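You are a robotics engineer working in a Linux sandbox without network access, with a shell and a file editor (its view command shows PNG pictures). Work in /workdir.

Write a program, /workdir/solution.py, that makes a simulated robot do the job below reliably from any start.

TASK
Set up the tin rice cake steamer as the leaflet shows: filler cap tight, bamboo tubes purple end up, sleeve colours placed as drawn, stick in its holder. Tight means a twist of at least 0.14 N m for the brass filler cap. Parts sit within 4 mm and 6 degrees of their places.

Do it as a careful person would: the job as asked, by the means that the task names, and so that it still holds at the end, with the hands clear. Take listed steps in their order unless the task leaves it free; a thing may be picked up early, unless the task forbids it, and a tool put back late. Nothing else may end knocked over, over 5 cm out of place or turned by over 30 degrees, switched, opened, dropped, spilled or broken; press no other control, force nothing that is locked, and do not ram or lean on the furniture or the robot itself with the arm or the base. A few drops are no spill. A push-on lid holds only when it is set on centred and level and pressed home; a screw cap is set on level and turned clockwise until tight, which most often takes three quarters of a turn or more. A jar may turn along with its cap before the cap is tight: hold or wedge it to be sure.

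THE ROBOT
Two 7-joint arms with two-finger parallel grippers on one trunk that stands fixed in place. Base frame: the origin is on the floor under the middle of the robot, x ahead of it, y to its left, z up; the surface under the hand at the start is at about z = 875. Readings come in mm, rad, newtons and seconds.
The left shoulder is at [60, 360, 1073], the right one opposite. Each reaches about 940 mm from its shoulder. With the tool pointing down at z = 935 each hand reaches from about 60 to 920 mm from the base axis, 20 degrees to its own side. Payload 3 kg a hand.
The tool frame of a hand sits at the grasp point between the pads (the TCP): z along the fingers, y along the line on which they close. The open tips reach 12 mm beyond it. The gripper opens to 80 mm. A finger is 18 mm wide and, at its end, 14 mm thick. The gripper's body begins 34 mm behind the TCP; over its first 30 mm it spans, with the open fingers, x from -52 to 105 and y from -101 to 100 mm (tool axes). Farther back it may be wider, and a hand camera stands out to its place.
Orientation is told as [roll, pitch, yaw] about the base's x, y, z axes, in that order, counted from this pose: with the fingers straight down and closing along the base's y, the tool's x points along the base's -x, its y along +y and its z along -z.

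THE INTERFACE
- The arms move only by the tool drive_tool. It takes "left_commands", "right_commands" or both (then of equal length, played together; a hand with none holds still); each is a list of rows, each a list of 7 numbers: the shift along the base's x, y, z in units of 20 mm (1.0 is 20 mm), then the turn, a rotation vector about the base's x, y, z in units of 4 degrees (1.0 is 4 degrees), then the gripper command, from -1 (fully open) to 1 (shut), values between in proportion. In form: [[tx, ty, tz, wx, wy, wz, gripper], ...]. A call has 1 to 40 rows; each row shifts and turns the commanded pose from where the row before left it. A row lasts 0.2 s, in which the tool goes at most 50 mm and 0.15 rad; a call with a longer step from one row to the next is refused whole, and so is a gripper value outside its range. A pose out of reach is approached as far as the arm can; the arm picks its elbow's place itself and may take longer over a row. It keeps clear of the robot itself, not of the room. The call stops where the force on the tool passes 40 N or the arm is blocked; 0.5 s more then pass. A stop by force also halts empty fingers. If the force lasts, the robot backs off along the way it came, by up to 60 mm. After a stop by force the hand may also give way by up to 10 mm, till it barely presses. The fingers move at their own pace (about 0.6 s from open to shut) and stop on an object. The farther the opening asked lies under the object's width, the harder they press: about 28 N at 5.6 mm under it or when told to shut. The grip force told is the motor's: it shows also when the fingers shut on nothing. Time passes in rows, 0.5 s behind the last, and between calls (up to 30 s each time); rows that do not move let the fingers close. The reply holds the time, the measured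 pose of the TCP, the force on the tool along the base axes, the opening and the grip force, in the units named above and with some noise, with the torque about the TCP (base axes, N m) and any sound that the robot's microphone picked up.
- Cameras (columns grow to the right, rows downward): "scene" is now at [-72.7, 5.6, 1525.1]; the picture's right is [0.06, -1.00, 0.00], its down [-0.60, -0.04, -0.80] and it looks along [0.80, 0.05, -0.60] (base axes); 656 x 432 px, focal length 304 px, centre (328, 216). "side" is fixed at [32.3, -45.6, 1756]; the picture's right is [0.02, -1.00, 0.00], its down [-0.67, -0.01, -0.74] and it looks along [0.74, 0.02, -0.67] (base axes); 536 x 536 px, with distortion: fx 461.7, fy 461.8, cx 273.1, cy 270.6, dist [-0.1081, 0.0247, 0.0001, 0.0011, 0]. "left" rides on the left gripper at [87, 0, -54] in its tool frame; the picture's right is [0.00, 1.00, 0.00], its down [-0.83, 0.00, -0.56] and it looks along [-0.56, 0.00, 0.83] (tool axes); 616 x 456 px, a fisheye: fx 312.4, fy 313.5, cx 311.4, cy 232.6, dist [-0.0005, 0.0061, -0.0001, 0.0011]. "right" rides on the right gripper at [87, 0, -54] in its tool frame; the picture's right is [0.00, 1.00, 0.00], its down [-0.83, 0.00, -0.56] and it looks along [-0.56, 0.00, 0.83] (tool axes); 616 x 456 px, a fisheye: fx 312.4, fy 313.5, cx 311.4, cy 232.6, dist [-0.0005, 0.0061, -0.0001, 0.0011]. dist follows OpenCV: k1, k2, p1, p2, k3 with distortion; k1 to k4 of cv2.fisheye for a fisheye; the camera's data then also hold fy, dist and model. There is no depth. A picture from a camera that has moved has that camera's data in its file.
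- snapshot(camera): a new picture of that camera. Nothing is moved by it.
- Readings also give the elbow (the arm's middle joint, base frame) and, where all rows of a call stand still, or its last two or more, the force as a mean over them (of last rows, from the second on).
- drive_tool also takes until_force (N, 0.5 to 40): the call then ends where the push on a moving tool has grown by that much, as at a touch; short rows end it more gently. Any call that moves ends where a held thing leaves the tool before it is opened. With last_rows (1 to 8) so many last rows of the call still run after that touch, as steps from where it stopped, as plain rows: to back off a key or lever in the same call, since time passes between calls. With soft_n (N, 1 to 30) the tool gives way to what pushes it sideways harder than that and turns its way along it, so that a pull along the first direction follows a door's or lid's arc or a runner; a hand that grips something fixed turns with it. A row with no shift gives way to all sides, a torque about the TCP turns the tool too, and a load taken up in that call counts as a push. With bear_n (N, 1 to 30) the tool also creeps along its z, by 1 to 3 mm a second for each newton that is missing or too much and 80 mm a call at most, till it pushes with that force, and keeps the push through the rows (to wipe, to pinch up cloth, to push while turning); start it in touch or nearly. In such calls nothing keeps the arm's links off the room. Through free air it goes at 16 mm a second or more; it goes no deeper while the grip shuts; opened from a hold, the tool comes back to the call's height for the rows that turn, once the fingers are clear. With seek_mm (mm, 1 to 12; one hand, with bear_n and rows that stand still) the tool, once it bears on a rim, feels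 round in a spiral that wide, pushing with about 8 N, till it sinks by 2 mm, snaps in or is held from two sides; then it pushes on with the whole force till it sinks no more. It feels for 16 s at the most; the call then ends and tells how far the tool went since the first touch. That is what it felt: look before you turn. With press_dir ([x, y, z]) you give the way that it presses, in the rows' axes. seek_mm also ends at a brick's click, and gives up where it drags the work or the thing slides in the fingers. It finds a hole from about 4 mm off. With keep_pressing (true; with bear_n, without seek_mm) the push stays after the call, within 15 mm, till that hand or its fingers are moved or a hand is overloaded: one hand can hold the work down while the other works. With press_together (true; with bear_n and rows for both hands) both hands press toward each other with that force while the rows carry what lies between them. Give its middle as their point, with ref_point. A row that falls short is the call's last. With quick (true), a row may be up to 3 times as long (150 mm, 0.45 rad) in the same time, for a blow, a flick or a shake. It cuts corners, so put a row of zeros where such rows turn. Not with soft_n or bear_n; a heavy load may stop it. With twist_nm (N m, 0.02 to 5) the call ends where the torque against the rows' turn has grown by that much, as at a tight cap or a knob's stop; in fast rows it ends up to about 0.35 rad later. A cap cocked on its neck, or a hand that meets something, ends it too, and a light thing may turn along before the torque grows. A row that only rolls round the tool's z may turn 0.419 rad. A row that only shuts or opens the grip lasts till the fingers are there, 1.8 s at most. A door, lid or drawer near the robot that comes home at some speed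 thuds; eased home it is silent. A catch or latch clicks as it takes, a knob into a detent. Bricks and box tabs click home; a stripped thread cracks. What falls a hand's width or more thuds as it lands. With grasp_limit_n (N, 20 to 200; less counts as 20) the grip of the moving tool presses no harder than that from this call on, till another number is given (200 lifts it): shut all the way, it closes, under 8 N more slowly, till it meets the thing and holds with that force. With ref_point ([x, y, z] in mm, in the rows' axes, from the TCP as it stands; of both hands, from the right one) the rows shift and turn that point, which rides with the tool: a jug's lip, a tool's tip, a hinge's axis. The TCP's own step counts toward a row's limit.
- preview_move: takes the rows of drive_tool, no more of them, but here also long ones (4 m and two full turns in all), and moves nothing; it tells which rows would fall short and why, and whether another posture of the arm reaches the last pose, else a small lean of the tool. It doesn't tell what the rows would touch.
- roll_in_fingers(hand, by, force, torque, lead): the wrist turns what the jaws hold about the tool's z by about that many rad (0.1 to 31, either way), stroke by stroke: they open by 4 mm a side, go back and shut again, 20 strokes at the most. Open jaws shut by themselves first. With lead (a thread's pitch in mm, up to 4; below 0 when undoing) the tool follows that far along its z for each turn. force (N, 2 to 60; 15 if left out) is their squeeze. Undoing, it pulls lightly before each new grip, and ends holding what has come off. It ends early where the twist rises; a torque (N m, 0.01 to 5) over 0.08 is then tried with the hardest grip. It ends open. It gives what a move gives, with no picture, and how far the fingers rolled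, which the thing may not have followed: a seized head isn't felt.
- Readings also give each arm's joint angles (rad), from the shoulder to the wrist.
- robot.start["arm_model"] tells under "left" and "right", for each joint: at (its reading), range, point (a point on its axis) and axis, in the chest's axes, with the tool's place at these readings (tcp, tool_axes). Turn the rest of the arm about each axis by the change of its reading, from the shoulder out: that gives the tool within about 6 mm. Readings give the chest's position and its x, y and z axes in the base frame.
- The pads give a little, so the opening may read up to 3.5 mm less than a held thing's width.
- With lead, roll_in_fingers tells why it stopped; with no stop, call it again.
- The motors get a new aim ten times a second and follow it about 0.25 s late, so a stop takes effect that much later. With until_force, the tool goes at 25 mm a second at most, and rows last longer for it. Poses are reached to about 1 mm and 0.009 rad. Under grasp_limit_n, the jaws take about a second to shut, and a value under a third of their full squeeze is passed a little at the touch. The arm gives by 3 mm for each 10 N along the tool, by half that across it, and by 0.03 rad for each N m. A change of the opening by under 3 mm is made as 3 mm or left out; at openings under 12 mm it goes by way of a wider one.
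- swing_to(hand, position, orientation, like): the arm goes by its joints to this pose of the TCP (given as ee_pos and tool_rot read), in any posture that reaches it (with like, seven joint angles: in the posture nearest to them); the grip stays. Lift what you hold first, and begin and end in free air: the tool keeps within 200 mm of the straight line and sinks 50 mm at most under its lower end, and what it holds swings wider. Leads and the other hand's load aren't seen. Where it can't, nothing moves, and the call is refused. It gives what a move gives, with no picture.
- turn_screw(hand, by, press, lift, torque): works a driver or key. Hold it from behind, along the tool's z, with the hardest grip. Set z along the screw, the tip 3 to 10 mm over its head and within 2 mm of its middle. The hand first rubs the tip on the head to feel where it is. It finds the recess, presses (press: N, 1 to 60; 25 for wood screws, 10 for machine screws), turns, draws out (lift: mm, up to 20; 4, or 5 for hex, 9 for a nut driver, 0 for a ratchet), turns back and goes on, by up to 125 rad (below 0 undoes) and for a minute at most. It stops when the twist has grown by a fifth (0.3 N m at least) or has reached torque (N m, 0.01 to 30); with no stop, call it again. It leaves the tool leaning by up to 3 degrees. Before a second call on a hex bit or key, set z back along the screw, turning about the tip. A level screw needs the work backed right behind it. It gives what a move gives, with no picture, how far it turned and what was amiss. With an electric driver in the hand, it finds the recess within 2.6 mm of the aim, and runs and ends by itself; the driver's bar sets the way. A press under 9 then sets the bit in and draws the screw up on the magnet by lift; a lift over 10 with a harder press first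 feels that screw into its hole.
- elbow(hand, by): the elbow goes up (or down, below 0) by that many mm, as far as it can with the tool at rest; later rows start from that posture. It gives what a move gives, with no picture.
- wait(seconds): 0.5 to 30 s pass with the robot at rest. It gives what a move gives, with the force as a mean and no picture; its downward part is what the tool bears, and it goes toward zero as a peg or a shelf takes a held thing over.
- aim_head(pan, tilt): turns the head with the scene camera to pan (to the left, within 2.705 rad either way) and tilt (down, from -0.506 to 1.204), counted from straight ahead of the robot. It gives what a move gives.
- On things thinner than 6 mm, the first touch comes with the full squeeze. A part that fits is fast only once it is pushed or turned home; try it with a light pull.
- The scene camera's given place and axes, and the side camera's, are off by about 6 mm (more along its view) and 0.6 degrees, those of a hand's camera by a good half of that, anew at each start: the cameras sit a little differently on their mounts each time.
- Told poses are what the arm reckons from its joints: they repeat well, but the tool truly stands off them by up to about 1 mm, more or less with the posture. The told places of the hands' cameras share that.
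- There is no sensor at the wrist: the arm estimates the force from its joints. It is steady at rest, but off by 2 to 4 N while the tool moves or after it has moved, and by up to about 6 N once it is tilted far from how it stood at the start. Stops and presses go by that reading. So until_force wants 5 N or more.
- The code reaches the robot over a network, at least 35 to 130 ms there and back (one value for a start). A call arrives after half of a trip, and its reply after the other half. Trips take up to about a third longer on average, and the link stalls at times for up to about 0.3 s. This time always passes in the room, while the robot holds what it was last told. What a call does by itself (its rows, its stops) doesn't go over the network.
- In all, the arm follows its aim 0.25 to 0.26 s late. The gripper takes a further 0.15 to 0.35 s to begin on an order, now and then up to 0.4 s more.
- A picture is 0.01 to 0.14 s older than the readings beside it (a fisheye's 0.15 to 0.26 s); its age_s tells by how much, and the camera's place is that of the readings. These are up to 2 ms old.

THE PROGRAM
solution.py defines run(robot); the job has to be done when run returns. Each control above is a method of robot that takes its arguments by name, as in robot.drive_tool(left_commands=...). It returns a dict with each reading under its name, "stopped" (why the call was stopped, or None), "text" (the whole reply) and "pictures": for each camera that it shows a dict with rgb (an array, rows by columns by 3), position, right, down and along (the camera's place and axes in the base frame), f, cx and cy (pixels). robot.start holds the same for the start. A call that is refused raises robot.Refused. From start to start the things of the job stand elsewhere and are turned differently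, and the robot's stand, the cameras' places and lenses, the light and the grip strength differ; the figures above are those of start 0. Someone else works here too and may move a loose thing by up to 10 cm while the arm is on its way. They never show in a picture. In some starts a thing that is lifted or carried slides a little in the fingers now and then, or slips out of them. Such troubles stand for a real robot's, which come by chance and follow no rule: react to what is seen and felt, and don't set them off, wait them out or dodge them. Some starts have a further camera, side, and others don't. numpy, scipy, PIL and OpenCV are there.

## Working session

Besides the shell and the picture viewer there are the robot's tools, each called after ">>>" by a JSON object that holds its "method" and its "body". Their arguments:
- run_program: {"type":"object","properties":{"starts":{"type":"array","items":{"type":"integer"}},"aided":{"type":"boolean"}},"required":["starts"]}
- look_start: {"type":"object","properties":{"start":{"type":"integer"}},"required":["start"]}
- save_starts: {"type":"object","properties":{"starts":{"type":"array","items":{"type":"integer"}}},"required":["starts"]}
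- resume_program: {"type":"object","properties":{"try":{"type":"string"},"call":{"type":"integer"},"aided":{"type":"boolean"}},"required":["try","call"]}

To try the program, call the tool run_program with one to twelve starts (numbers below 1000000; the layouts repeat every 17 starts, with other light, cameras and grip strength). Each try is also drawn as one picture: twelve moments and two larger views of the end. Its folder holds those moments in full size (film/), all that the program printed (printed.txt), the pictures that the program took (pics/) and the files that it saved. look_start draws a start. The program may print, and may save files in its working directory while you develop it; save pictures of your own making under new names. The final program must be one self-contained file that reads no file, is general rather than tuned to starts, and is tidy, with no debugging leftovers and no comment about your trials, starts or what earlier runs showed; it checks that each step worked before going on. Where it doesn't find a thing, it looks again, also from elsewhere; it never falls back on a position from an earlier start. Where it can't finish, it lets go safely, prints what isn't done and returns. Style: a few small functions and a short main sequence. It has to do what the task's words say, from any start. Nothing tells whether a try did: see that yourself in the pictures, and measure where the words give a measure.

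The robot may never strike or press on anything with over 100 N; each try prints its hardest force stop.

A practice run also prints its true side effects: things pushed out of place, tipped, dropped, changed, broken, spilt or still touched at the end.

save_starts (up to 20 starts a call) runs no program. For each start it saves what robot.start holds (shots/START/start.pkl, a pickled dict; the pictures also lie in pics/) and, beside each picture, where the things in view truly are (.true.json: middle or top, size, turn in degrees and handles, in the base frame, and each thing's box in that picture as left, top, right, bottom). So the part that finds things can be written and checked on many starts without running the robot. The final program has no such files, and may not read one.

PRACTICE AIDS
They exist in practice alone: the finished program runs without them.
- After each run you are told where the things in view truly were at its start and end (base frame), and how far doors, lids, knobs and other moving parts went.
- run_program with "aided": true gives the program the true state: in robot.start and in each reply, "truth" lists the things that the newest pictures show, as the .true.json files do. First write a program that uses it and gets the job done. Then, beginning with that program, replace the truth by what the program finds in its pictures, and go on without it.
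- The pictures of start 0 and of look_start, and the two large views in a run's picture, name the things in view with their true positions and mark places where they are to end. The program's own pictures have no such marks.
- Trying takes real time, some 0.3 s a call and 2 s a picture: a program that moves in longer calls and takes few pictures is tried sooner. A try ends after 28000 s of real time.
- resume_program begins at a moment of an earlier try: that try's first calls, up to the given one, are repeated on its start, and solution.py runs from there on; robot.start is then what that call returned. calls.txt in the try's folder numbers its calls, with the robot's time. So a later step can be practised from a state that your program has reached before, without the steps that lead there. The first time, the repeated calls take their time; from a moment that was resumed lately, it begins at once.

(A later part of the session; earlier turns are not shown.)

>>> {"method": "run_program", "body": {"starts": [84,86,87,88,90,91], "aided": true}}

```text
start 84: the program ran to its end; ended at 363 s after 181 calls; force stops 0; side effects: none; picture: runs/053_start84/film.png
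truly, at the start (base frame, mm): tin steamer boiler middle [703.0, 236.0, 935.0], turned -87.0 degrees; tin nozzle lid middle [690.0, -12.0, 898.0], turned -55.0 degrees; bamboo tube middle [745.0, -163.0, 956.0], turned -90.0 degrees; cloth grip sleeve middle [642.0, -199.0, 916.0], turned -90.0 degrees; bamboo tube middle [745.0, -219.0, 956.0], turned -90.0 degrees; cloth grip sleeve middle [642.0, -263.0, 916.0], turned -90.0 degrees; bamboo tube middle [745.0, -275.0, 956.0], turned -90.0 degrees; cloth grip sleeve middle [642.0, -135.0, 916.0], turned -90.0 degrees; push stick middle [743.0, -321.0, 969.0], turned -90.0 degrees; brass filler cap middle [645.0, -317.0, 897.0], turned -90.0 degrees; steamer parts tray middle [690.0, -130.0, 892.0], turned -90.0 degrees
truly, at the end (base frame, mm): tin steamer boiler middle [665.0, 280.0, 935.0], turned -88.0 degrees; tin nozzle lid middle [666.0, 279.0, 990.0], turned -88.0 degrees; bamboo tube middle [745.0, -163.0, 956.0], turned -90.0 degrees; cloth grip sleeve middle [642.0, -199.0, 916.0], turned -90.0 degrees; bamboo tube middle [745.0, -219.0, 956.0], turned -90.0 degrees; cloth grip sleeve middle [642.0, -263.0, 916.0], turned -90.0 degrees; bamboo tube middle [745.0, -275.0, 956.0], turned -90.0 degrees; cloth grip sleeve middle [642.0, -135.0, 916.0], turned -90.0 degrees; push stick middle [745.0, -321.0, 968.0], turned -90.0 degrees; brass filler cap middle [645.0, -317.0, 897.0], turned -90.0 degrees; steamer leaflet middle [691.0, 600.0, 1008.0], turned -92.0 degrees; steamer parts tray middle [690.0, -130.0, 892.0], turned -90.0 degrees
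truly, parts that move: bowl cabinet left drawer slides from 0 (shut) to 328 (open) mm: 0 at the start, 0 to 0 on the way, 0 at the end; ice crusher lid turns from 0 (shut) to 110 (open) degrees: -0 at the start, -0 to -0 on the way, -0 at the end; bowl cabinet right drawer slides from 0 (shut) to 328 (open) mm: 0 at the start, 0 to 0 on the way, 0 at the end
['put on the lid: the boiler has moved', 'put on the lid: dropped on purpose', 'put on the lid: it slipped out of the fingers', 'The steamer is set up.'] The steamer is set up.

start 86: the program ran to its end; ended at 345 s after 188 calls; force stops 0; side effects: none; picture: runs/053_start86/film.png
truly, at the start (base frame, mm): tin steamer boiler middle [737.0, 242.0, 935.0], turned -86.0 degrees; tin nozzle lid middle [742.0, -6.0, 898.0], turned -54.0 degrees; bamboo tube middle [801.0, -156.0, 956.0], turned -89.0 degrees; cloth grip sleeve middle [698.0, -195.0, 916.0], turned -89.0 degrees; bamboo tube middle [802.0, -212.0, 956.0], turned -89.0 degrees; cloth grip sleeve middle [700.0, -259.0, 916.0], turned -89.0 degrees; bamboo tube middle [803.0, -268.0, 956.0], turned -89.0 degrees; cloth grip sleeve middle [697.0, -131.0, 916.0], turned -89.0 degrees; push stick middle [802.0, -314.0, 969.0], turned -89.0 degrees; brass filler cap middle [704.0, -312.0, 897.0], turned -89.0 degrees; steamer parts tray middle [745.0, -124.0, 892.0], turned -89.0 degrees; ice block middle [911.0, 188.0, 896.0], turned -180.0 degrees; drinking glass middle [910.0, -185.0, 918.0], turned -180.0 degrees; ice block middle [935.0, 140.0, 896.0], turned -180.0 degrees
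truly, at the end (base frame, mm): tin steamer boiler middle [737.0, 242.0, 935.0], turned -86.0 degrees; tin nozzle lid middle [737.0, 242.0, 990.0], turned -86.0 degrees; bamboo tube middle [801.0, -156.0, 956.0], turned -89.0 degrees; cloth grip sleeve middle [698.0, -195.0, 916.0], turned -89.0 degrees; bamboo tube middle [802.0, -212.0, 956.0], turned -89.0 degrees; cloth grip sleeve middle [700.0, -259.0, 916.0], turned -89.0 degrees; bamboo tube middle [803.0, -268.0, 956.0], turned -89.0 degrees; cloth grip sleeve middle [697.0, -131.0, 916.0], turned -89.0 degrees; push stick middle [804.0, -314.0, 968.0], turned -89.0 degrees; brass filler cap middle [704.0, -312.0, 897.0], turned -89.0 degrees; steamer leaflet middle [727.0, 605.0, 1008.0], turned -91.0 degrees
truly, parts that move: bowl cabinet left drawer slides from 0 (shut) to 328 (open) mm: 0 at the start, 0 to 0 on the way, 0 at the end; bowl cabinet right drawer slides from 0 (shut) to 328 (open) mm: 0 at the start, 0 to 0 on the way, 0 at the end
['put on the lid: it slipped out of the fingers', 'put on the lid: it slipped out of the fingers', 'put on the lid: dropped on purpose', 'The steamer is set up.'] POSTURE left [-0.721, -0.384, 0.564] [0.195, -0.323, -0.206] [ 519.9  380.3 1210.1] [ 0.1 -0.1]

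start 87: the program ran to its end; ended at 325 s after 162 calls; force stops 0; side effects: none; picture: runs/053_start87/film.png
truly, at the start (base frame, mm): tin steamer boiler middle [662.0, 239.0, 935.0], turned -90.0 degrees; tin nozzle lid middle [688.0, -7.0, 898.0], turned -53.0 degrees; bamboo tube middle [748.0, -157.0, 956.0], turned -88.0 degrees; cloth grip sleeve middle [647.0, -196.0, 916.0], turned -88.0 degrees; bamboo tube middle [750.0, -213.0, 956.0], turned -88.0 degrees; cloth grip sleeve middle [649.0, -260.0, 916.0], turned -88.0 degrees; bamboo tube middle [752.0, -269.0, 956.0], turned -88.0 degrees; cloth grip sleeve middle [644.0, -132.0, 916.0], turned -88.0 degrees; push stick middle [752.0, -315.0, 969.0], turned -88.0 degrees; brass filler cap middle [653.0, -314.0, 897.0], turned -88.0 degrees; steamer parts tray middle [692.0, -125.0, 892.0], turned -88.0 degrees; calamansi middle [849.0, -457.0, 889.0], turned -101.0 degrees
truly, at the end (base frame, mm): tin steamer boiler middle [662.0, 239.0, 935.0], turned -90.0 degrees; tin nozzle lid middle [758.0, 154.0, 946.0], turned -115.0 degrees; bamboo tube middle [748.0, -157.0, 956.0], turned -88.0 degrees; cloth grip sleeve middle [647.0, -196.0, 916.0], turned -88.0 degrees; bamboo tube middle [750.0, -213.0, 956.0], turned -88.0 degrees; cloth grip sleeve middle [649.0, -260.0, 916.0], turned -88.0 degrees; bamboo tube middle [752.0, -269.0, 956.0], turned -88.0 degrees; cloth grip sleeve middle [644.0, -132.0, 916.0], turned -88.0 degrees; push stick middle [753.0, -315.0, 968.0], turned -88.0 degrees; brass filler cap middle [653.0, -314.0, 897.0], turned -88.0 degrees; steamer leaflet middle [682.0, 610.0, 1008.0], turned -93.0 degrees; steamer parts tray middle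 [692.0, -125.0, 892.0], turned -88.0 degrees
truly, parts that move: bowl cabinet left drawer slides from 0 (shut) to 328 (open) mm: 0 at the start, 0 to 0 on the way, 0 at the end; bowl cabinet right drawer slides from 0 (shut) to 328 (open) mm: 0 at the start, 0 to 0 on the way, 0 at the end
['put on the lid: dropped on purpose', 'put on the lid: there is no room for the left hand', 'put on the lid: there is no room for the left hand', 'put on the lid: there is no room for the left hand', 'Not done: put on the lid, and all that follows it.'] Not done: put on the lid, and all that follows it.

start 88: the program ran to its end; ended at 283 s after 150 calls; force stops 0; side effects: none; picture: runs/053_start88/film.png
truly, at the start (base frame, mm): tin steamer boiler middle [738.0, 192.0, 935.0], turned -85.0 degrees; tin nozzle lid middle [740.0, -62.0, 898.0], turned -55.0 degrees; bamboo tube middle [795.0, -213.0, 956.0], turned -90.0 degrees; cloth grip sleeve middle [692.0, -249.0, 916.0], turned -90.0 degrees; bamboo tube middle [795.0, -269.0, 956.0], turned -90.0 degrees; cloth grip sleeve middle [692.0, -313.0, 916.0], turned -90.0 degrees; bamboo tube middle [795.0, -325.0, 956.0], turned -90.0 degrees; cloth grip sleeve middle [692.0, -185.0, 916.0], turned -90.0 degrees; push stick middle [793.0, -372.0, 969.0], turned -90.0 degrees; brass filler cap middle [695.0, -367.0, 897.0], turned -90.0 degrees; steamer parts tray middle [740.0, -180.0, 892.0], turned -90.0 degrees
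truly, at the end (base frame, mm): tin steamer boiler middle [738.0, 192.0, 935.0], turned -85.0 degrees; tin nozzle lid middle [738.0, 191.0, 990.0], turned -85.0 degrees; bamboo tube middle [795.0, -213.0, 956.0], turned -90.0 degrees; cloth grip sleeve middle [692.0, -249.0, 916.0], turned -90.0 degrees; bamboo tube middle [795.0, -269.0, 956.0], turned -90.0 degrees; cloth grip sleeve middle [692.0, -313.0, 916.0], turned -90.0 degrees; bamboo tube middle [795.0, -325.0, 956.0], turned -90.0 degrees; cloth grip sleeve middle [692.0, -185.0, 916.0], turned -90.0 degrees; push stick middle [795.0, -371.0, 968.0], turned -90.0 degrees; brass filler cap middle [695.0, -367.0, 897.0], turned -90.0 degrees; steamer leaflet middle [744.0, 567.0, 1008.0], turned -92.0 degrees; steamer parts tray middle [740.0, -180.0, 892.0], turned -90.0 degrees
truly, parts that move: bowl cabinet left drawer slides from 0 (shut) to 328 (open) mm: 0 at the start, 0 to 0 on the way, 0 at the end; ice crusher lid turns from 0 (shut) to 110 (open) degrees: -0 at the start, -0 to -0 on the way, -0 at the end; bowl cabinet right drawer slides from 0 (shut) to 328 (open) mm: 0 at the start, 0 to 0 on the way, 0 at the end
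['put on the lid: dropped on purpose', 'The steamer is set up.'] POSTURE left [-0.654, -0.372, 0.51] [0.267, -0.335, -0.262] [ 520.2  380.4 1209.9] [0.1 0.5]

start 90: the program ran to its end; ended at 253 s after 132 calls; force stops 0; side effects: none; picture: runs/053_start90/film.png
truly, at the start (base frame, mm): tin steamer boiler middle [696.0, 241.0, 935.0], turned -87.0 degrees; tin nozzle lid middle [698.0, -4.0, 898.0], turned -59.0 degrees; bamboo tube middle [741.0, -159.0, 956.0], turned -94.0 degrees; cloth grip sleeve middle [636.0, -187.0, 916.0], turned -94.0 degrees; bamboo tube middle [737.0, -215.0, 956.0], turned -94.0 degrees; cloth grip sleeve middle [631.0, -250.0, 916.0], turned -94.0 degrees; bamboo tube middle [732.0, -270.0, 956.0], turned -94.0 degrees; cloth grip sleeve middle [640.0, -123.0, 916.0], turned -94.0 degrees; push stick middle [727.0, -316.0, 969.0], turned -94.0 degrees; brass filler cap middle [629.0, -304.0, 897.0], turned -94.0 degrees; steamer parts tray middle [689.0, -122.0, 892.0], turned -94.0 degrees; drinking glass middle [860.0, -185.0, 918.0], turned -180.0 degrees; calamansi middle [849.0, -457.0, 889.0], turned -101.0 degrees
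truly, at the end (base frame, mm): tin steamer boiler middle [696.0, 241.0, 935.0], turned -87.0 degrees; tin nozzle lid middle [697.0, 241.0, 990.0], turned -87.0 degrees; bamboo tube middle [741.0, -159.0, 956.0], turned -94.0 degrees; cloth grip sleeve middle [636.0, -187.0, 916.0], turned -94.0 degrees; bamboo tube middle [737.0, -215.0, 956.0], turned -94.0 degrees; cloth grip sleeve middle [631.0, -250.0, 916.0], turned -94.0 degrees; bamboo tube middle [732.0, -270.0, 956.0], turned -94.0 degrees; cloth grip sleeve middle [640.0, -123.0, 916.0], turned -94.0 degrees; push stick middle [729.0, -316.0, 968.0], turned -94.0 degrees; brass filler cap middle [629.0, -304.0, 897.0], turned -94.0 degrees; steamer leaflet middle [683.0, 603.0, 1008.0], turned -87.0 degrees; steamer parts tray middle [689.0, -122.0, 892.0], turned -94.0 degrees
truly, parts that move: bowl cabinet left drawer slides from 0 (shut) to 328 (open) mm: 0 at the start, 0 to 0 on the way, 0 at the end; bowl cabinet right drawer slides from 0 (shut) to 328 (open) mm: 0 at the start, 0 to 0 on the way, 0 at the end; ice crusher lid turns from 0 (shut) to 110 (open) degrees: -0 at the start, -0 to -0 on the way, -0 at the end
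['put on the lid: dropped on purpose', 'The steamer is set up.'] POSTURE left [-0.684, -0.375, 0.536] [0.29, -0.33, -0.283] [ 520.2  379.7 1210.6] [ 0.  -0.1]

start 91: the program ran to its end; ended at 263 s after 133 calls; force stops 0; side effects: none; picture: runs/053_start91/film.png
truly, at the start (base frame, mm): tin steamer boiler middle [657.0, 251.0, 935.0], turned -91.0 degrees; tin nozzle lid middle [698.0, -5.0, 898.0], turned -59.0 degrees; bamboo tube middle [743.0, -159.0, 956.0], turned -94.0 degrees; cloth grip sleeve middle [637.0, -188.0, 916.0], turned -94.0 degrees; bamboo tube middle [739.0, -215.0, 956.0], turned -94.0 degrees; cloth grip sleeve middle [633.0, -252.0, 916.0], turned -94.0 degrees; bamboo tube middle [735.0, -271.0, 956.0], turned -94.0 degrees; cloth grip sleeve middle [642.0, -124.0, 916.0], turned -94.0 degrees; push stick middle [730.0, -317.0, 969.0], turned -94.0 degrees; brass filler cap middle [632.0, -306.0, 897.0], turned -94.0 degrees; steamer parts tray middle [690.0, -122.0, 892.0], turned -94.0 degrees; ice block middle [861.0, 188.0, 896.0], turned 180.0 degrees
truly, at the end (base frame, mm): tin steamer boiler middle [658.0, 251.0, 935.0], turned -91.0 degrees; tin nozzle lid middle [658.0, 252.0, 990.0], turned -92.0 degrees; bamboo tube middle [743.0, -159.0, 956.0], turned -94.0 degrees; cloth grip sleeve middle [637.0, -188.0, 916.0], turned -94.0 degrees; bamboo tube middle [739.0, -215.0, 956.0], turned -94.0 degrees; cloth grip sleeve middle [633.0, -252.0, 916.0], turned -94.0 degrees; bamboo tube middle [735.0, -271.0, 956.0], turned -94.0 degrees; cloth grip sleeve middle [642.0, -124.0, 916.0], turned -94.0 degrees; push stick middle [732.0, -317.0, 968.0], turned -94.0 degrees; brass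 filler cap middle [632.0, -306.0, 897.0], turned -94.0 degrees; steamer leaflet middle [674.0, 617.0, 1008.0], turned -92.0 degrees; steamer parts tray middle [690.0, -122.0, 892.0], turned -94.0 degrees
truly, parts that move: bowl cabinet left drawer slides from 0 (shut) to 328 (open) mm: 0 at the start, 0 to 0 on the way, 0 at the end; baking cabinet right drawer slides from 0 (shut) to 328 (open) mm: 0 at the start, 0 to 0 on the way, 0 at the end; bowl cabinet right drawer slides from 0 (shut) to 328 (open) mm: 0 at the start, 0 to 0 on the way, 0 at the end
['put on the lid: dropped on purpose', 'The steamer is set up.'] POSTURE left [-2.26, 0.463, 2.396] [0.278, -0.333, -0.271] [ 520.2  379.9 1209.8] [0.  0.2]
```

```bash
cd /workdir; for k in 84 86 87 88 90 91; do echo "=== $k"; sed -n '/DROPPED/,$p' runs/053_start$k/out.txt | grep -v "SEE \(tube\|sleeve\|cap\|stick\|boiler\)\|LOW\|POSTURE\|r14\|r8\|r10\|r12" | cut -c1-170 | head -22; done
```

```text
=== 84
  DROPPED 0.9 [ 717.   174.1 1009. ] [([665.0, 280.0, 935.0], 0, -87.0), ([735.0, 153.0, 940.0], 44, -86.0)]
put on the lid: dropped on purpose
   SHORT left travel [ 521.8  380.1 1210.3] to [ 520.  380. 1210.] [-0.4  0.1] F [-0.8  1.2 -0.3] w 79.9  [-0.449, -0.335, 0.342, 2.047, 0.113, 1.41, -0.148]
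   SEE rim #26 left r300 0.48 by discover [876.  480.5 880.6] d tilt 0.1  1.0s
   SEE lid #28 left r3 0.63 by discover_fallen [727.6 161.2 930.1] d[ 1.4  2.7 -1.8] tilt 44.7 ERR [-0.3 -1.4  2.2] tt 44 dyaw 14.3 1.6s
   CHOOSE left [693.1 131.5 963.2] [-51.7 -24.7] room 18.6 stretch 687
   SHORT left pick [693.2 133.  963.3] to [693.7 132.4 961.7] [-51.9 -24.7] F [-1.2  0.4 -0.4] w 52.9  [0.014, 0.862, 0.646, 1.152, -0.618, 1.693, -0.267]
   LOAD lid #31 left 0.44 tcp in thing [-19.4 -47.2  27.4] tilt 44.2 w 38.9 ERR [ 1.3 -0.6  1.5] tt 45 dyaw 13.9
   CHOOSE left [642.1 -29.2 907.5] [-42.4  19.5] room 18.2 stretch 551
   STOP left put_down [641.9 -29.6 909.4] to [642.1 -29.2 889.5] [-42.2  19.5] F [-1.2  2.3 -1.8] w 38.5 stopped in row 15 (left hand): the force on t 
   CHOOSE left [643.8 -30.6 907. ] [-68.6  10. ] room 18.6 stretch 592
   STOP left pick [643.5 -30.2 952.4] to [643.7 -30.6 952.3] [-67.1  10. ] F [-0.8  2.  -1.4] w 0.0 stopped in row 7 (left hand): the held thing  
put on the lid: it slipped out of the fingers
   SEE rim #36 right r300 0.83 by discover [682.7 -13.8 881.1] d tilt 0.1  1.0s
   SEE lid #36 right r3 0.64 by discover [682.7 -13.9 880.8] d[ 0.  -0.1 -0.3] tilt 0.3 ERR [ 0.7  0.1 -0.2] tt 0 dyaw -0.4 1.6s
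   CHOOSE left [636.5 -33.2 906.6] [-67.4  10. ] room 18.2 stretch 587
   LOAD lid #39 left 0.59 tcp in thing [  0.1 -50.1  26.3] tilt 0.1 w 38.9 ERR [0.5 1.  1. ] tt 0 dyaw 0.0
   CHOOSE left [615.3 277.9 999.3] [-87.7   9.9] room 31.8 stretch 496
   LOAD lid #40 left 0.60 tcp in thing [  0.7 -50.   25.8] tilt 0.2 w 38.9 ERR [-0.3  0.7  1.4] tt 0 dyaw -0.7
   STOP left insert [615.9 276.7 999.3] to [615.8 277.7 989.8] [-88.    9.8] F [-1.3  2.3 -2.3] w 38.9 stopped in row 14 (left hand): the force on t 
The steamer is set up.
=== 86
  DROPPED 0.36 [ 760.1   52.  1008.9] [([737.0, 242.0, 935.0], 0, -86.0), ([759.0, 51.0, 902.0], 3, -65.0)]
put on the lid: dropped on purpose
   SEE rim #34 right r300 0.62 by discover [760.5  49.7 882.1] d tilt 0.5  1.0s
   SEE lid #34 right r3 0.56 by discover [759.9  49.9 884.4] d[-0.6  0.1  2.3] tilt 2.0 ERR [ 0.7 -1.7 -0.6] tt 3 dyaw -0.4 1.6s
   SEE lid #34 right r3 0.57 by discover_fallen [759.1  50.4 885.4] d[ 1.2 -0.1 -1.9] tilt 3.4 ERR [ 0.  -1.7  0.4] tt 3 dyaw -0.2 1.6s
   CHOOSE right [713.6  27.8 909.8] [-65.2   7.1] room 19.7 stretch 683
   SHORT right pick [712.4  28.  953.6] to [713.4  27.7 954.9] [-65.    7.3] F [-0.2  0.5 -2.4] w 39.0  [0.668, 0.829, -0.166, 1.133, -0.003, 1.206, 1.691]
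   LOAD lid #37 right 0.49 tcp in thing [ -0.3 -49.   25.5] tilt 3.5 w 39.0 ERR [-0.2 -1.1  0.7] tt 3 dyaw -0.0
   CHOOSE right [698.7 -29.5 905.7] [-61.9  10.7] room 17.3 stretch 637
   STOP right put_down [698.6 -29.6 907.2] to [698.7 -29.5 887.7] [-61.7  10.7] F [ 0.3  1.  -2. ] w 39.0 stopped in row 16 (right hand): the force on  
   SHORT right travel [ 519.4 -379.  1208.9] to [ 520. -380. 1210.] [-0.2 -0.1] F [-0.4  0.1 -0.6] w 51.0  [0.468, -0.354, -0.428, 2.053, -0.147, 1.415, 0.089]
   CHOOSE left [698.3 -30.1 907. ] [-61.6  10. ] room 18.6 stretch 636
   SHORT left travel [698.6 -28.4 962.8] to [698.3 -30.1 962. ] [-62.2  10. ] F [-1.4 -3.  -2.6] w 53.0  [0.028, 0.766, 0.674, 1.435, -0.438, 0.949, -0.333]
   LOAD lid #39 left 0.60 tcp in thing [ -0.4 -49.6  26. ] tilt 0.1 w 39.0 ERR [ 0.4 -0.2  1.3] tt 0 dyaw 0.3
   CHOOSE left [688.4 240.3 998.8] [-86.9  10.1] room 36.3 stretch 568
   LOAD lid #40 left 0.57 tcp in thing [ -0.6 -49.4  26.2] tilt 0.4 w 39.0 ERR [ 0.5 -0.7 -0. ] tt 0 dyaw 0.1
   STOP left insert [687.5 238.7 999.2] to [688.  239.3 989.7] [-86.3  10.2] F [-0.8 -1.8 -2.2] w 39.0 stopped in row 14 (left hand): the force on t 
The steamer is set up.
=== 87
  DROPPED 0.99 [ 710.9  150.3 1009.1] [([662.0, 239.0, 935.0], 0, -90.0), ([758.0, 154.0, 946.0], 52, -115.0)]
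put on the lid: dropped on purpose
   SEE rim #22 left r300 0.46 by discover [878.3 474.2 881.2] d tilt 0.3  1.0s
   SEE rim #26 left r300 0.43 by discover [873.4 137.3 880.7] d tilt 0.1  1.0s
   SHORT left travel [ 643.3  -63.5 1132.5] to [ 644.3  -65.1 1131.3] [59.9 30. ] F [1.3 1.9 1.3] w 80.1  [0.511, 0.731, 0.489, 0.932, -0.81, 1.731, 1.909]
   SEE lid #28 left r3 0.58 by discover_fallen [747.7 163.7 936.6] d[ 2.2  1.  -1. ] tilt 52.2 ERR [-0.8  0.1  1. ] tt 52 dyaw 23.5 1.6s
   PREVIEW left [795.5 186.2 956.2] [-41.9 -32.1] (row 6: the arm is stretched; short by 24.0 mm and 0.175 rad; no clear posture reaches the last pose from here
   PREVIEW left [795.5 186.2 956.2] [-41.9 -42.1] (row 6: the arm is stretched; short by 26.0 mm and 0.209 rad; no clear posture reaches the last pose from here
   PREVIEW left [795.5 186.2 956.2] [-221.9   42.1] (row 16: the arm is stretched; short by 7.0 mm and 0.122 rad; no clear posture reaches the last pose from here
   PREVIEW left [795.5 186.2 956.2] [-221.9   52.1] (row 16: the arm is stretched; short by 3.0 mm and 0.052 rad; no clear posture reaches the last pose from here
   PREVIEW left [795.5 186.2 956.2] [-41.9 -52.1] (row 6: the arm is stretched; short by 25.0 mm and 0.192 rad; no clear posture reaches the last pose from here
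   PREVIEW left [795.5 186.2 956.2] [-41.9 -62.1] (row 5: the arm is stretched; short by 12.0 mm and 0.087 rad; no clear posture reaches the last pose from here
   PREVIEW left [795.5 186.2 956.2] [-221.9   62.1] (row 16: the arm is stretched; short by 6.0 mm and 0.105 rad; no clear posture reaches the last pose from here
  MISHAP choose: there is no room for the left hand
put on the lid: there is no room for the left hand
   PREVIEW left [795.5 186.2 956.2] [-41.9 -32.1] (row 4: the arm is stretched; short by 7.0 mm and 0.017 rad; no clear posture reaches the last pose from here)
   PREVIEW left [795.5 186.2 956.2] [-41.9 -42.1] (row 5: the arm is stretched; short by 49.0 mm and 0.122 rad; no clear posture reaches the last pose from here
   PREVIEW left [795.5 186.2 956.2] [-221.9   42.1] (row 14: the arm is stretched; short by 20.0 mm and 0.192 rad; no clear posture reaches the last pose from her
   PREVIEW left [795.5 186.2 956.2] [-221.9   52.1] (row 14: the arm is stretched; short by 17.0 mm and 0.175 rad; no clear posture reaches the last pose from her
   PREVIEW left [795.5 186.2 956.2] [-41.9 -52.1] (row 5: the arm is stretched; short by 26.0 mm and 0.07 rad; no clear posture reaches the last pose from here)
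   PREVIEW left [795.5 186.2 956.2] [-41.9 -62.1] (row 5: the arm is stretched; short by 47.0 mm and 0.157 rad; no clear posture reaches the last pose from here
   PREVIEW left [795.5 186.2 956.2] [-221.9   62.1] (row 13: the arm is stretched; short by 6.0 mm and 0.052 rad; no clear posture reaches the last pose from here
=== 88
  DROPPED 0.7 [ 780.6   57.5 1009. ] [([738.0, 192.0, 935.0], 0, -85.0), ([781.0, 19.0, 935.0], 33, -76.0)]
put on the lid: dropped on purpose
   SHORT left travel [ 659.5    8.6 1190. ] to [ 659.6    7.5 1191.4] [-0.1 10. ] F [-0.6  1.2  1.1] w 80.1  [0.021, 0.431, 0.709, 1.318, -0.389, 1.358, 0.719]
   SEE lid #28 left r3 0.63 by discover_fallen [779.9  27.4 920.5] d[ 0.7 -0.5 -0.5] tilt 32.5 ERR [ 0.1 -0.7 -0.2] tt 33 dyaw -1.5 1.6s
   CHOOSE right [733.    2.7 939.8] [-77.5 -22.4] room 27.0 stretch 668
   LOAD lid #31 right 0.46 tcp in thing [  0.2 -50.9  27.1] tilt 32.8 w 39.0 ERR [1.2 0.8 1.7] tt 32 dyaw -1.6
   CHOOSE right [695.6 -89.7 906.6] [-60.2  10.4] room 18.2 stretch 605
   STOP right put_down [695.4 -90.  907.9] to [695.6 -89.7 888.6] [-60.3  10.3] F [-0.5 -1.1  0. ] w 38.7 stopped in row 15 (right hand): the force on  
   CHOOSE left [696.7 -89.  907. ] [-59.2  10. ] room 18.6 stretch 665
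   LOAD lid #33 left 0.55 tcp in thing [ -0.5 -48.9  26.3] tilt 0.4 w 39.0 ERR [ 0.2 -1.1 -0.1] tt 0 dyaw 0.4
   CHOOSE left [689.9 187.2 999.2] [-85.2  10.4] room 50.4 stretch 576
   LOAD lid #34 left 0.55 tcp in thing [ -1.  -48.9  26. ] tilt 0.1 w 39.0 ERR [-0.2 -1.3  0.3] tt 0 dyaw -0.2
   STOP left insert [688.1 185.9 999.6] to [689.  186.7 989.9] [-84.9  10.2] F [-0.2  1.2  0.1] w 39.0 stopped in row 15 (left hand): the force on t 
The steamer is set up.
=== 90
  DROPPED 0.59 [ 730.8   92.2 1009. ] [([696.0, 241.0, 935.0], 0, -87.0), ([732.0, 77.0, 938.0], 36, -74.0)]
put on the lid: dropped on purpose
   SHORT left travel [ 693.4  254.7 1170.6] to [ 692.1  254.2 1171.7] [-70.1  -0.2] F [-1.4 -2.7  0.2] w 79.9  [-0.232, 0.291, 0.475, 1.461, -0.136, 1.422, -0.977]
   SHORT right travel [ 627.6 -192.6 1197. ] to [ 628.4 -192.4 1198.4] [-0.1  0.1] F [-1.8  0.4 -0.5] w 79.9  [0.152, 0.094, 0.143, 1.627, -0.017, 1.421, 0.298]
   SEE lid #22 left r3 0.58 by discover_fallen [730.7  87.5 924.9] d[-0.2 -0.1  0.9] tilt 35.5 ERR [-0.3  0.7  0.8] tt 36 dyaw -3.9 1.6s
   CHOOSE right [683.6  62.  942.4] [-77.9 -25.4] room 29.3 stretch 646
   LOAD lid #25 right 0.39 tcp in thing [  0.7 -49.5  27.3] tilt 35.3 w 38.9 ERR [-0.6 -0.7  2.3] tt 36 dyaw -3.1
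   CHOOSE right [654.6 -28.7 906.5] [-62.6   9.8] room 18.1 stretch 601
   STOP right put_down [655.3 -28.4 909.3] to [654.6 -28.7 888.5] [-62.7  10. ] F [-0.3  1.1 -1.4] w 38.9 stopped in row 15 (right hand): the force on  
   CHOOSE left [655.5 -27.7 907. ] [-61.1  10. ] room 18.6 stretch 598
   SHORT left travel [654.4 -28.5 963.2] to [655.5 -27.7 962. ] [-61.1  10.2] F [-2.1 -2.3 -2.4] w 52.9  [0.037, 0.62, 0.628, 1.648, -0.349, 0.841, -0.305]
   LOAD lid #27 left 0.56 tcp in thing [ -0.2 -49.8  26. ] tilt 0.0 w 38.9 ERR [0.4 0.4 0.1] tt 0 dyaw -0.2
   CHOOSE left [646.9 239.7 999. ] [-87.6  10. ] room 35.2 stretch 529
   LOAD lid #28 left 0.52 tcp in thing [ -0.5 -49.8  25.8] tilt 0.2 w 38.9 ERR [ 0.3 -0.5  0.1] tt 0 dyaw -0.6
   STOP left insert [647.5 239.6 999.4] to [647.3 240.  989.8] [-87.5   9.6] F [-0.5 -0.5 -0.3] w 38.9 stopped in row 14 (left hand): the force on t 
The steamer is set up.
=== 91
  DROPPED 0.89 [ 705.5  144.6 1009. ] [([657.0, 251.0, 935.0], 0, -91.0), ([731.0, 87.0, 904.0], 0, -82.0)]
put on the lid: dropped on purpose
   SHORT left travel [ 646.6  244.1 1170.4] to [ 646.1  245.  1171.7] [29.4  0. ] F [-0.4 -2.1 -1.1] w 79.9  [-0.182, 0.119, 0.4, 1.676, -0.044, 1.354, 0.74]
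   SEE rim #22 left r300 0.63 by discover [732.3  87.  884.2] d tilt 0.6  1.0s
   SEE lid #22 left r3 0.57 by discover [732.2  87.4 885.6] d[-0.1  0.4  1.4] tilt 0.6 ERR [ 1.   0.4 -1.4] tt 0 dyaw 0.7 1.6s
   SEE lid #22 left r3 0.58 by discover_fallen [731.5  87.6 886.7] d[ 0.6 -0.3 -1.2] tilt 0.4 ERR [ 0.5  0.7 -0.3] tt 0 dyaw 0.2 1.7s
   CHOOSE right [758.8  45.9 913. ] [33.2 10.1] room 21.4 stretch 691
   LOAD lid #25 right 0.53 tcp in thing [  1.  -48.7  25.9] tilt 0.4 w 38.7 ERR [-0.8 -1.   1.3] tt 0 dyaw -0.1
   CHOOSE right [742.6 -25.  906.7] [63.7  9.8] room 13.4 stretch 650
   STOP right put_down [742.9 -24.9 906.8] to [742.6 -25.  888.7] [64.1  9.8] F [ 0.3 -0.8 -1.1] w 38.7 stopped in row 16 (right hand): the force on  
   CHOOSE left [659.8 -36.  907. ] [-50.9  20. ] room 17.6 stretch 571
   SHORT left travel [658.4 -36.5 961.2] to [659.8 -36.  962. ] [-50.6  20.2] F [-0.9 -0.3  0.1] w 52.9  [-0.026, 0.6, 0.667, 1.773, -0.428, 0.572, -0.068]
   LOAD lid #27 left 0.54 tcp in thing [  0.5 -50.5  25.7] tilt 0.3 w 38.9 ERR [-0.3  1.8  0.3] tt 0 dyaw 0.5
   CHOOSE left [607.3 252.3 999. ] [-91.3  20. ] room 30.0 stretch 487
   LOAD lid #28 left 0.53 tcp in thing [ -0.1 -51.   26.2] tilt 0.5 w 38.9 ERR [0.2 0.9 0.4] tt 0 dyaw -0.3
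   STOP left insert [ 607.8  254.1 1000.6] to [606.8 253.5 990.6] [-91.8  20. ] F [ 0.2 -0.1 -0.4] w 38.9 stopped in row 14 (left hand): the force on t 
The steamer is set up.
```

View /workdir/runs/053_start87/film.png

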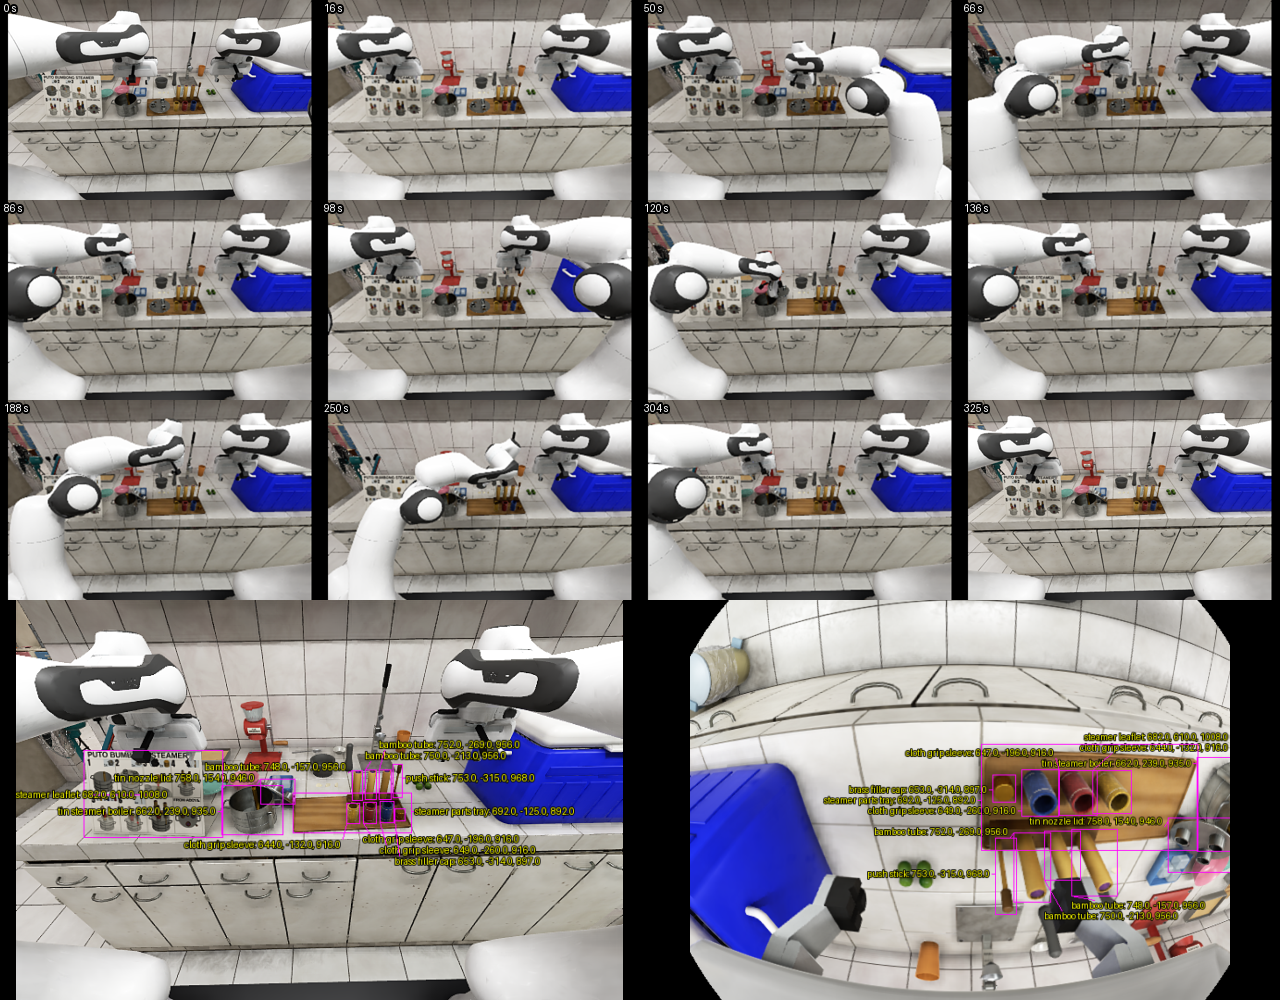

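```bash
cd /workdir; cp dev/main.py dev/main_053.py; grep -h "LOAD" runs/03[3-9]_*/out.txt runs/04*/out.txt runs/050*/out.txt | awk '{for(i=1;i<=NF;i++) if($i=="tilt" && $(i+1)>45) print $2,$5}' | sort -k2 -n | head -12; cat dev/tip.py; cat dev/buildtip; grep -l TIPPED runs/*/out.txt | cut -d/ -f2 | tr '\n' ' '; grep -l "on purpose" runs/*/out.txt | cut -d/ -f2 | tr '\n' ' '
```

```text
cap 0.43
cap 0.45
cap 0.46
cap 0.47
cap 0.58
cap 0.59
tube 0.63
cap 0.64
cap 0.65
tube 0.66
sleeve 0.67
cap 0.68


# ---- dev: drop parts on purpose
_fetch = Job.fetch
_tip = dict(todo=None, rng=None)
def fetch(self, name):
    if _tip['todo'] is None:
        rng = _tip['rng'] = np.random.default_rng(int(abs(self.robot.start['left_ee_pos'][0]) * 10) + SEED)
        _tip['todo'] = {'cap', str(rng.choice(TUBES)), str(rng.choice(list(SLEEVES))) + ' sleeve', 'stick'}
    if name in _tip['todo']:
        _tip['todo'].remove(name); rng = _tip['rng']; hand = self.right
        self.pick(hand, name)
        tilt = {'cap': -65, 'stick': -15}.get(name, -40 if 'sleeve' in name else -20)
        for _ in range(500):
            spot = self.spare + (rng.uniform(-50, 40), rng.uniform(-50, 70), 0)
            heading = bearing(spot - hand.shoulder) + rng.uniform(-110, 110)
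            at, att = hand.upright(spot + 40 * UP, heading)
            if all(hand.merit(at - 30 * UP, (att[0], att[1] + t), 120, self.others(name), 80) > 5 for t in (0, tilt / 2, tilt)): break
        at, att = hand.upright(spot + 40 * UP, heading)
        self.travel(hand, at, att)
        hand.move(hand.at, (att[0], att[1] + tilt))
        hand.move(hand.at - (15 if name == 'cap' else 30) * UP, step=10)
        thing = hand.load; hand.open(80); thing.lost = True
        self.robot.wait(seconds=3); _D['truth'] = self.robot.snapshot(camera='scene').get('truth', [])
        print('  TIPPED', name, spot, [(t['centre'], t['tilt']) for t in _D['truth'] if name.split()[-1] in t['name'] and (t.get('tilt') or 0) > 20])
        raise Mishap('dropped on purpose')
    return _fetch(self, name)
Job.fetch = fetch
#!/bin/sh
cd /workdir; (cat dev/main.py dev/tail.py; echo "SEED = ${1:-0}"; cat dev/tip.py) > solution.py; dev/py -c "import solution" && wc -l dev/main.py
029_start12 029_start3 031_start0 031_start12 031_start3 031_start7 033_start0 033_start12 033_start3 033_start7 046_start83 029_start12 029_start3 031_start0 031_start12 031_start3 031_start7 033_start0 033_start12 033_start3 033_start7 046_start83 050_start85 052_start84 052_start85 052_start86 052_start87 052_start88 052_start89 052_start90 052_start91 053_start84 053_start86 053_start87 053_start88 053_start90 053_start91 
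```

```bash
cd /workdir; for f in runs/0{2[5-9],3*,4*,5*}_*/out.txt; do awk -v f=$(basename $(dirname $f)) '/^STEP/{step=$0} /the held thing/{print f, substr(step,6,26), $2,$3,$4,$5,$6,$7,$8,$9,$10,$11}' $f; done 2>/dev/null > tmp/slips.txt; wc -l tmp/slips.txt; grep -c " pick " tmp/slips.txt; grep -v " pick " tmp/slips.txt | cut -c1-130; echo; cat runs/0{2[5-9],3*,4*,5*}_*/out.txt 2>/dev/null | grep -c "LOAD"; for d in runs/051_*; do echo $(basename $d) $(cat $d/printed.txt | tr '\n' '|' | cut -c1-200); done
```

```text
59 tmp/slips.txt
44
026_start6 put on the cap 131.9 cpu 2 right travel [ 631. -307.2 1038.4] to [ 631. -306.5
026_start8 put on the lid 80.5 cpu 23 left travel [ 641. 9.2 1011.9] to [ 640. 10.1
026_start8 put in the blue sleeve 770 right travel [ 655.4 40.8 1025.4] to [ 656. 54.2
029_start13 put on the lid 93.6 cpu 37 left travel [ 571.6 163.3 1030.7] to [ 558.4 213.2
032_start9 put on the cap 144.7 cpu 3 right travel [ 624.7 -369. 1038.2] to [ 625.2 -368.
038_start51 put on the cap 138.7 cpu 3 left travel [ 718.6 6.6 1035.6] to [ 718.7 7.2
038_start57 put on the cap 143.0 cpu 3 right travel [ 632.5 -308.4 1042.3] to [ 632.6 -308.6
038_start57 put in the left tube 433.9 right travel [ 704.4 -68.7 1054.2] to [ 671.9 7.9
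042_start64 put in the front tube 562. left travel [ 656.9 -48. 1078.9] to [ 657. -47.6
042_start69 put in the red sleeve 736. right travel [711.4 -47.7 984.5] to [716.5 10.6 983.9] [24.9
044_start67 put on the lid 83.1 cpu 27 left travel [ 648.9 -41.4 1002.2] to [ 648.2 -41.2
044_start67 put in the red sleeve 832. right travel [664. 3.4 983.6] to [663.9 3.6 983.3] [30.8
044_start77 put in the red sleeve 952. right travel [ 645.2 -109.6 984.6] to [654.8 -48.7 983.1]
044_start82 put in the left tube 437.2 right travel [ 727.2 -141.5 1051.4] to [ 705. -91.4
050_start85 put in the left tube 611.9 left travel [ 715.1 7.7 1114.7] to [ 714.6 8.1

2283
051_start101 put on the lid: it slipped out of the fingers|put on the lid: the boiler is not where it was|While putting it back: it came down on something|put on the lid: the boiler has moved|While searching: the
051_start102 The steamer is set up.|
051_start103 put in the yellow sleeve: it is no longer there|The steamer is set up.|
051_start104 The steamer is set up.|
051_start105 The steamer is set up.|
051_start106 The steamer is set up.|
051_start107 The steamer is set up.|
051_start108 The steamer is set up.|
051_start109 put in the yellow sleeve: it is no longer there|The steamer is set up.|
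051_start110 The steamer is set up.|
051_start111 The steamer is set up.|
051_start112 The steamer is set up.|
```

```bash
cd /workdir; dev/buildtip 5
```

```text
1086 dev/main.py
```

>>> {"method": "run_program", "body": {"starts": [73,76,79,82], "aided": true}}

```text
start 73: the program ran to its end; ended at 1531 s after 759 calls; force stops 0; side effects: none; picture: runs/054_start73/film.png
truly, at the start (base frame, mm): tin steamer boiler middle [696.0, 241.0, 935.0], turned -87.0 degrees; tin nozzle lid middle [698.0, -4.0, 898.0], turned -59.0 degrees; bamboo tube middle [741.0, -159.0, 956.0], turned -94.0 degrees; cloth grip sleeve middle [636.0, -187.0, 916.0], turned -94.0 degrees; bamboo tube middle [737.0, -215.0, 956.0], turned -94.0 degrees; cloth grip sleeve middle [631.0, -250.0, 916.0], turned -94.0 degrees; bamboo tube middle [732.0, -270.0, 956.0], turned -94.0 degrees; cloth grip sleeve middle [640.0, -123.0, 916.0], turned -94.0 degrees; push stick middle [727.0, -316.0, 969.0], turned -94.0 degrees; brass filler cap middle [629.0, -304.0, 897.0], turned -94.0 degrees
truly, at the end (base frame, mm): tin steamer boiler middle [696.0, 240.0, 935.0], turned -89.0 degrees; tin nozzle lid middle [694.0, 240.0, 990.0], turned -89.0 degrees; bamboo tube middle [714.0, 285.0, 1058.0], turned -21.0 degrees; cloth grip sleeve middle [644.0, 237.0, 1042.0], turned -43.0 degrees; bamboo tube middle [716.0, 196.0, 1058.0], turned 30.0 degrees; cloth grip sleeve middle [717.0, 196.0, 1042.0], turned -49.0 degrees; bamboo tube middle [644.0, 238.0, 1058.0], turned 17.0 degrees; cloth grip sleeve middle [714.0, 285.0, 1042.0], turned -29.0 degrees; push stick middle [636.0, 165.0, 986.0], turned -22.0 degrees; brass filler cap middle [751.0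, 241.0, 1000.0], turned 121.0 degrees; steamer leaflet middle [683.0, 603.0, 1008.0], turned -87.0 degrees; steamer parts tray middle [689.0, -121.0, 892.0], turned -94.0 degrees
truly, parts that move: bowl cabinet left drawer slides from 0 (shut) to 328 (open) mm: 0 at the start, 0 to 0 on the way, 0 at the end; ice crusher lid turns from 0 (shut) to 110 (open) degrees: -0 at the start, -0 to -0 on the way, -0 at the end; bowl cabinet right drawer slides from 0 (shut) to 328 (open) mm: 0 at the start, 0 to 0 on the way, 0 at the end
['put on the cap: dropped on purpose', 'put in the left tube: dropped on purpose', 'put in the yellow sleeve: dropped on purpose', 'put in the stick: dropped on purpose', 'While looking closely: the left hand cannot look there', 'The steamer is set up.'] SHORT left travel [ 518.5  379.7 1210.5] to [ 520.  380. 1210.] [0. 0.] F [1.  0.6 0.7] w 79.4  [-0.

start 76: the program ran to its end; ended at 1803 s after 950 calls; force stops 0; side effects: none; picture: runs/054_start76/film.png
truly, at the start (base frame, mm): tin steamer boiler middle [688.0, 308.0, 935.0], turned -89.0 degrees; tin nozzle lid middle [679.0, 39.0, 898.0], turned -54.0 degrees; bamboo tube middle [738.0, -110.0, 956.0], turned -89.0 degrees; cloth grip sleeve middle [636.0, -149.0, 916.0], turned -89.0 degrees; bamboo tube middle [739.0, -166.0, 956.0], turned -89.0 degrees; cloth grip sleeve middle [637.0, -213.0, 916.0], turned -89.0 degrees; bamboo tube middle [740.0, -222.0, 956.0], turned -89.0 degrees; cloth grip sleeve middle [634.0, -85.0, 916.0], turned -89.0 degrees; push stick middle [740.0, -269.0, 969.0], turned -89.0 degrees; brass filler cap middle [641.0, -267.0, 897.0], turned -89.0 degrees; steamer parts tray middle [682.0, -79.0, 892.0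], turned -89.0 degrees; ice block middle [861.0, 238.0, 896.0], turned -180.0 degrees
truly, at the end (base frame, mm): tin steamer boiler middle [696.0, 305.0, 935.0], turned -90.0 degrees; tin nozzle lid middle [696.0, 305.0, 990.0], turned -89.0 degrees; bamboo tube middle [716.0, 351.0, 1058.0], turned 10.0 degrees; cloth grip sleeve middle [646.0, 304.0, 1042.0], turned 111.0 degrees; bamboo tube middle [717.0, 260.0, 1058.0], turned 19.0 degrees; cloth grip sleeve middle [717.0, 260.0, 1042.0], turned -2.0 degrees; bamboo tube middle [645.0, 304.0, 1058.0], turned 26.0 degrees; cloth grip sleeve middle [716.0, 350.0, 1042.0], turned -60.0 degrees; push stick middle [683.0, 184.0, 928.0], turned -150.0 degrees; brass filler cap middle [751.0, 305.0, 1000.0], turned 108.0 degrees; steamer leaflet middle [698.0, 658.0, 1008.0], turned -90.0 degrees
truly, parts that move: bowl cabinet left drawer slides from 0 (shut) to 328 (open) mm: 0 at the start, 0 to 0 on the way, 0 at the end; bowl cabinet right drawer slides from 0 (shut) to 328 (open) mm: 0 at the start, 0 to 0 on the way, 0 at the end; ice crusher lid turns from 0 (shut) to 110 (open) degrees: -0 at the start, -0 to -0 on the way, -0 at the end
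['While lifting the hand: the right arm did not get through', 'put in the stick: the right arm did not get through', 'put in the stick: the right arm did not get through', 'While lifting the hand: the right arm did not get through', 'put in the stick: the right arm did not get through', 'Not done: put in the stick, and all that follows it.'] Not done: put in the stick, and all that follows it.

start 79: the program ran to its end; ended at 1650 s after 886 calls; force stops 0; side effects: none; picture: runs/054_start79/film.png
truly, at the start (base frame, mm): tin steamer boiler middle [679.0, 196.0, 935.0], turned -96.0 degrees; tin nozzle lid middle [690.0, -62.0, 898.0], turned -55.0 degrees; bamboo tube middle [745.0, -213.0, 956.0], turned -90.0 degrees; cloth grip sleeve middle [642.0, -249.0, 916.0], turned -90.0 degrees; bamboo tube middle [745.0, -269.0, 956.0], turned -90.0 degrees; cloth grip sleeve middle [642.0, -313.0, 916.0], turned -90.0 degrees; bamboo tube middle [745.0, -325.0, 956.0], turned -90.0 degrees; cloth grip sleeve middle [642.0, -185.0, 916.0], turned -90.0 degrees; push stick middle [743.0, -371.0, 969.0], turned -90.0 degrees; brass filler cap middle [645.0, -367.0, 897.0], turned -90.0 degrees
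truly, at the end (base frame, mm): tin steamer boiler middle [679.0, 195.0, 935.0], turned -98.0 degrees; tin nozzle lid middle [678.0, 195.0, 990.0], turned -98.0 degrees; bamboo tube middle [705.0, 238.0, 1058.0], turned 18.0 degrees; cloth grip sleeve middle [764.0, 18.0, 916.0], turned -88.0 degrees; bamboo tube middle [692.0, 147.0, 1058.0], turned 15.0 degrees; cloth grip sleeve middle [747.0, -59.0, 916.0], turned -110.0 degrees; bamboo tube middle [676.0, -36.0, 896.0], turned 137.0 degrees; cloth grip sleeve middle [641.0, -182.0, 916.0], turned -90.0 degrees; push stick middle [744.0, -367.0, 968.0], turned -90.0 degrees; brass filler cap middle [733.0, 188.0, 1000.0], turned -126.0 degrees; steamer leaflet middle [677.0, 545.0, 1008.0], turned -89.0 degrees; steamer parts tray middle [689.0, -176.0, 892.0], turned -90.0 degrees
truly, parts that move: bowl cabinet left drawer slides from 0 (shut) to 328 (open) mm: 0 at the start, 0 to 0 on the way, 0 at the end; bowl cabinet right drawer slides from 0 (shut) to 328 (open) mm: 0 at the start, 0 to 0 on the way, 0 at the end
['put in the front tube: it has slid too far in the fingers', 'put in the front tube: there is no room to stand it up', 'put in the front tube: the fingers met something', 'put in the front tube: it has rolled away', 'put in the front tube: it has slid too far in the fingers', 'Not done: put in the front tube, and all that follows it.'] POSTURE right [-0.613, -0.368, 0.475] [-0.065, -0.321, 0.016] [ 520.1 -381.4 1208.7] [0.1 0.4]

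start 82: the program ran to its end; ended at 1800 s after 880 calls; force stops 0; side effects: none; picture: runs/054_start82/film.png
truly, at the start (base frame, mm): tin steamer boiler middle [761.0, 153.0, 935.0], turned -89.0 degrees; tin nozzle lid middle [732.0, -107.0, 898.0], turned -57.0 degrees; bamboo tube middle [781.0, -260.0, 956.0], turned -92.0 degrees; cloth grip sleeve middle [677.0, -292.0, 916.0], turned -92.0 degrees; bamboo tube middle [779.0, -316.0, 956.0], turned -92.0 degrees; cloth grip sleeve middle [675.0, -356.0, 916.0], turned -92.0 degrees; bamboo tube middle [777.0, -372.0, 956.0], turned -92.0 degrees; cloth grip sleeve middle [679.0, -229.0, 916.0], turned -92.0 degrees; push stick middle [773.0, -418.0, 969.0], turned -92.0 degrees; brass filler cap middle [676.0, -410.0, 897.0], turned -92.0 degrees; steamer parts tray middle [727.0, -225.0, 892.0], turned -92.0 degrees
truly, at the end (base frame, mm): tin steamer boiler middle [760.0, 153.0, 935.0], turned -90.0 degrees; tin nozzle lid middle [760.0, 153.0, 990.0], turned -90.0 degrees; bamboo tube middle [780.0, 198.0, 1058.0], turned 5.0 degrees; cloth grip sleeve middle [709.0, 152.0, 1042.0], turned 145.0 degrees; bamboo tube middle [781.0, 108.0, 1058.0], turned 12.0 degrees; cloth grip sleeve middle [781.0, 107.0, 1042.0], turned -75.0 degrees; bamboo tube middle [709.0, 152.0, 1058.0], turned 29.0 degrees; cloth grip sleeve middle [781.0, 198.0, 1042.0], turned -59.0 degrees; push stick middle [698.0, 78.0, 987.0], turned 136.0 degrees; brass filler cap middle [815.0, 153.0, 1000.0], turned 156.0 degrees; steamer leaflet middle [745.0, 521.0, 1008.0], turned -89.0 degrees; steamer parts tray middle [728.0, -225.0, 892.0], turned -92.0 degrees
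truly, parts that move: bowl cabinet left drawer slides from 0 (shut) to 328 (open) mm: 0 at the start, 0 to 0 on the way, 0 at the end; mould plunger slides from 0 (shut) to 12 (open) mm: -0 at the start, -0 to -0 on the way, -0 at the end; bowl cabinet right drawer slides from 0 (shut) to 328 (open) mm: 0 at the start, 0 to 0 on the way, 0 at the end; ice crusher lid turns from 0 (shut) to 110 (open) degrees: -0 at the start, -0 to -0 on the way, -0 at the end
['put in the front tube: dropped on purpose', 'put in the blue sleeve: it is no longer there', 'put in the blue sleeve: it has slid too far in the fingers', 'put in the red sleeve: dropped on purpose', 'put in the stick: dropped on purpose', 'The steamer is set up.'] POSTURE left [-0.422, -0.335, 0.321] [0.609, -0.384, -0.545] [ 520.1  380.3 1209.7] [0.3 0.3]
```

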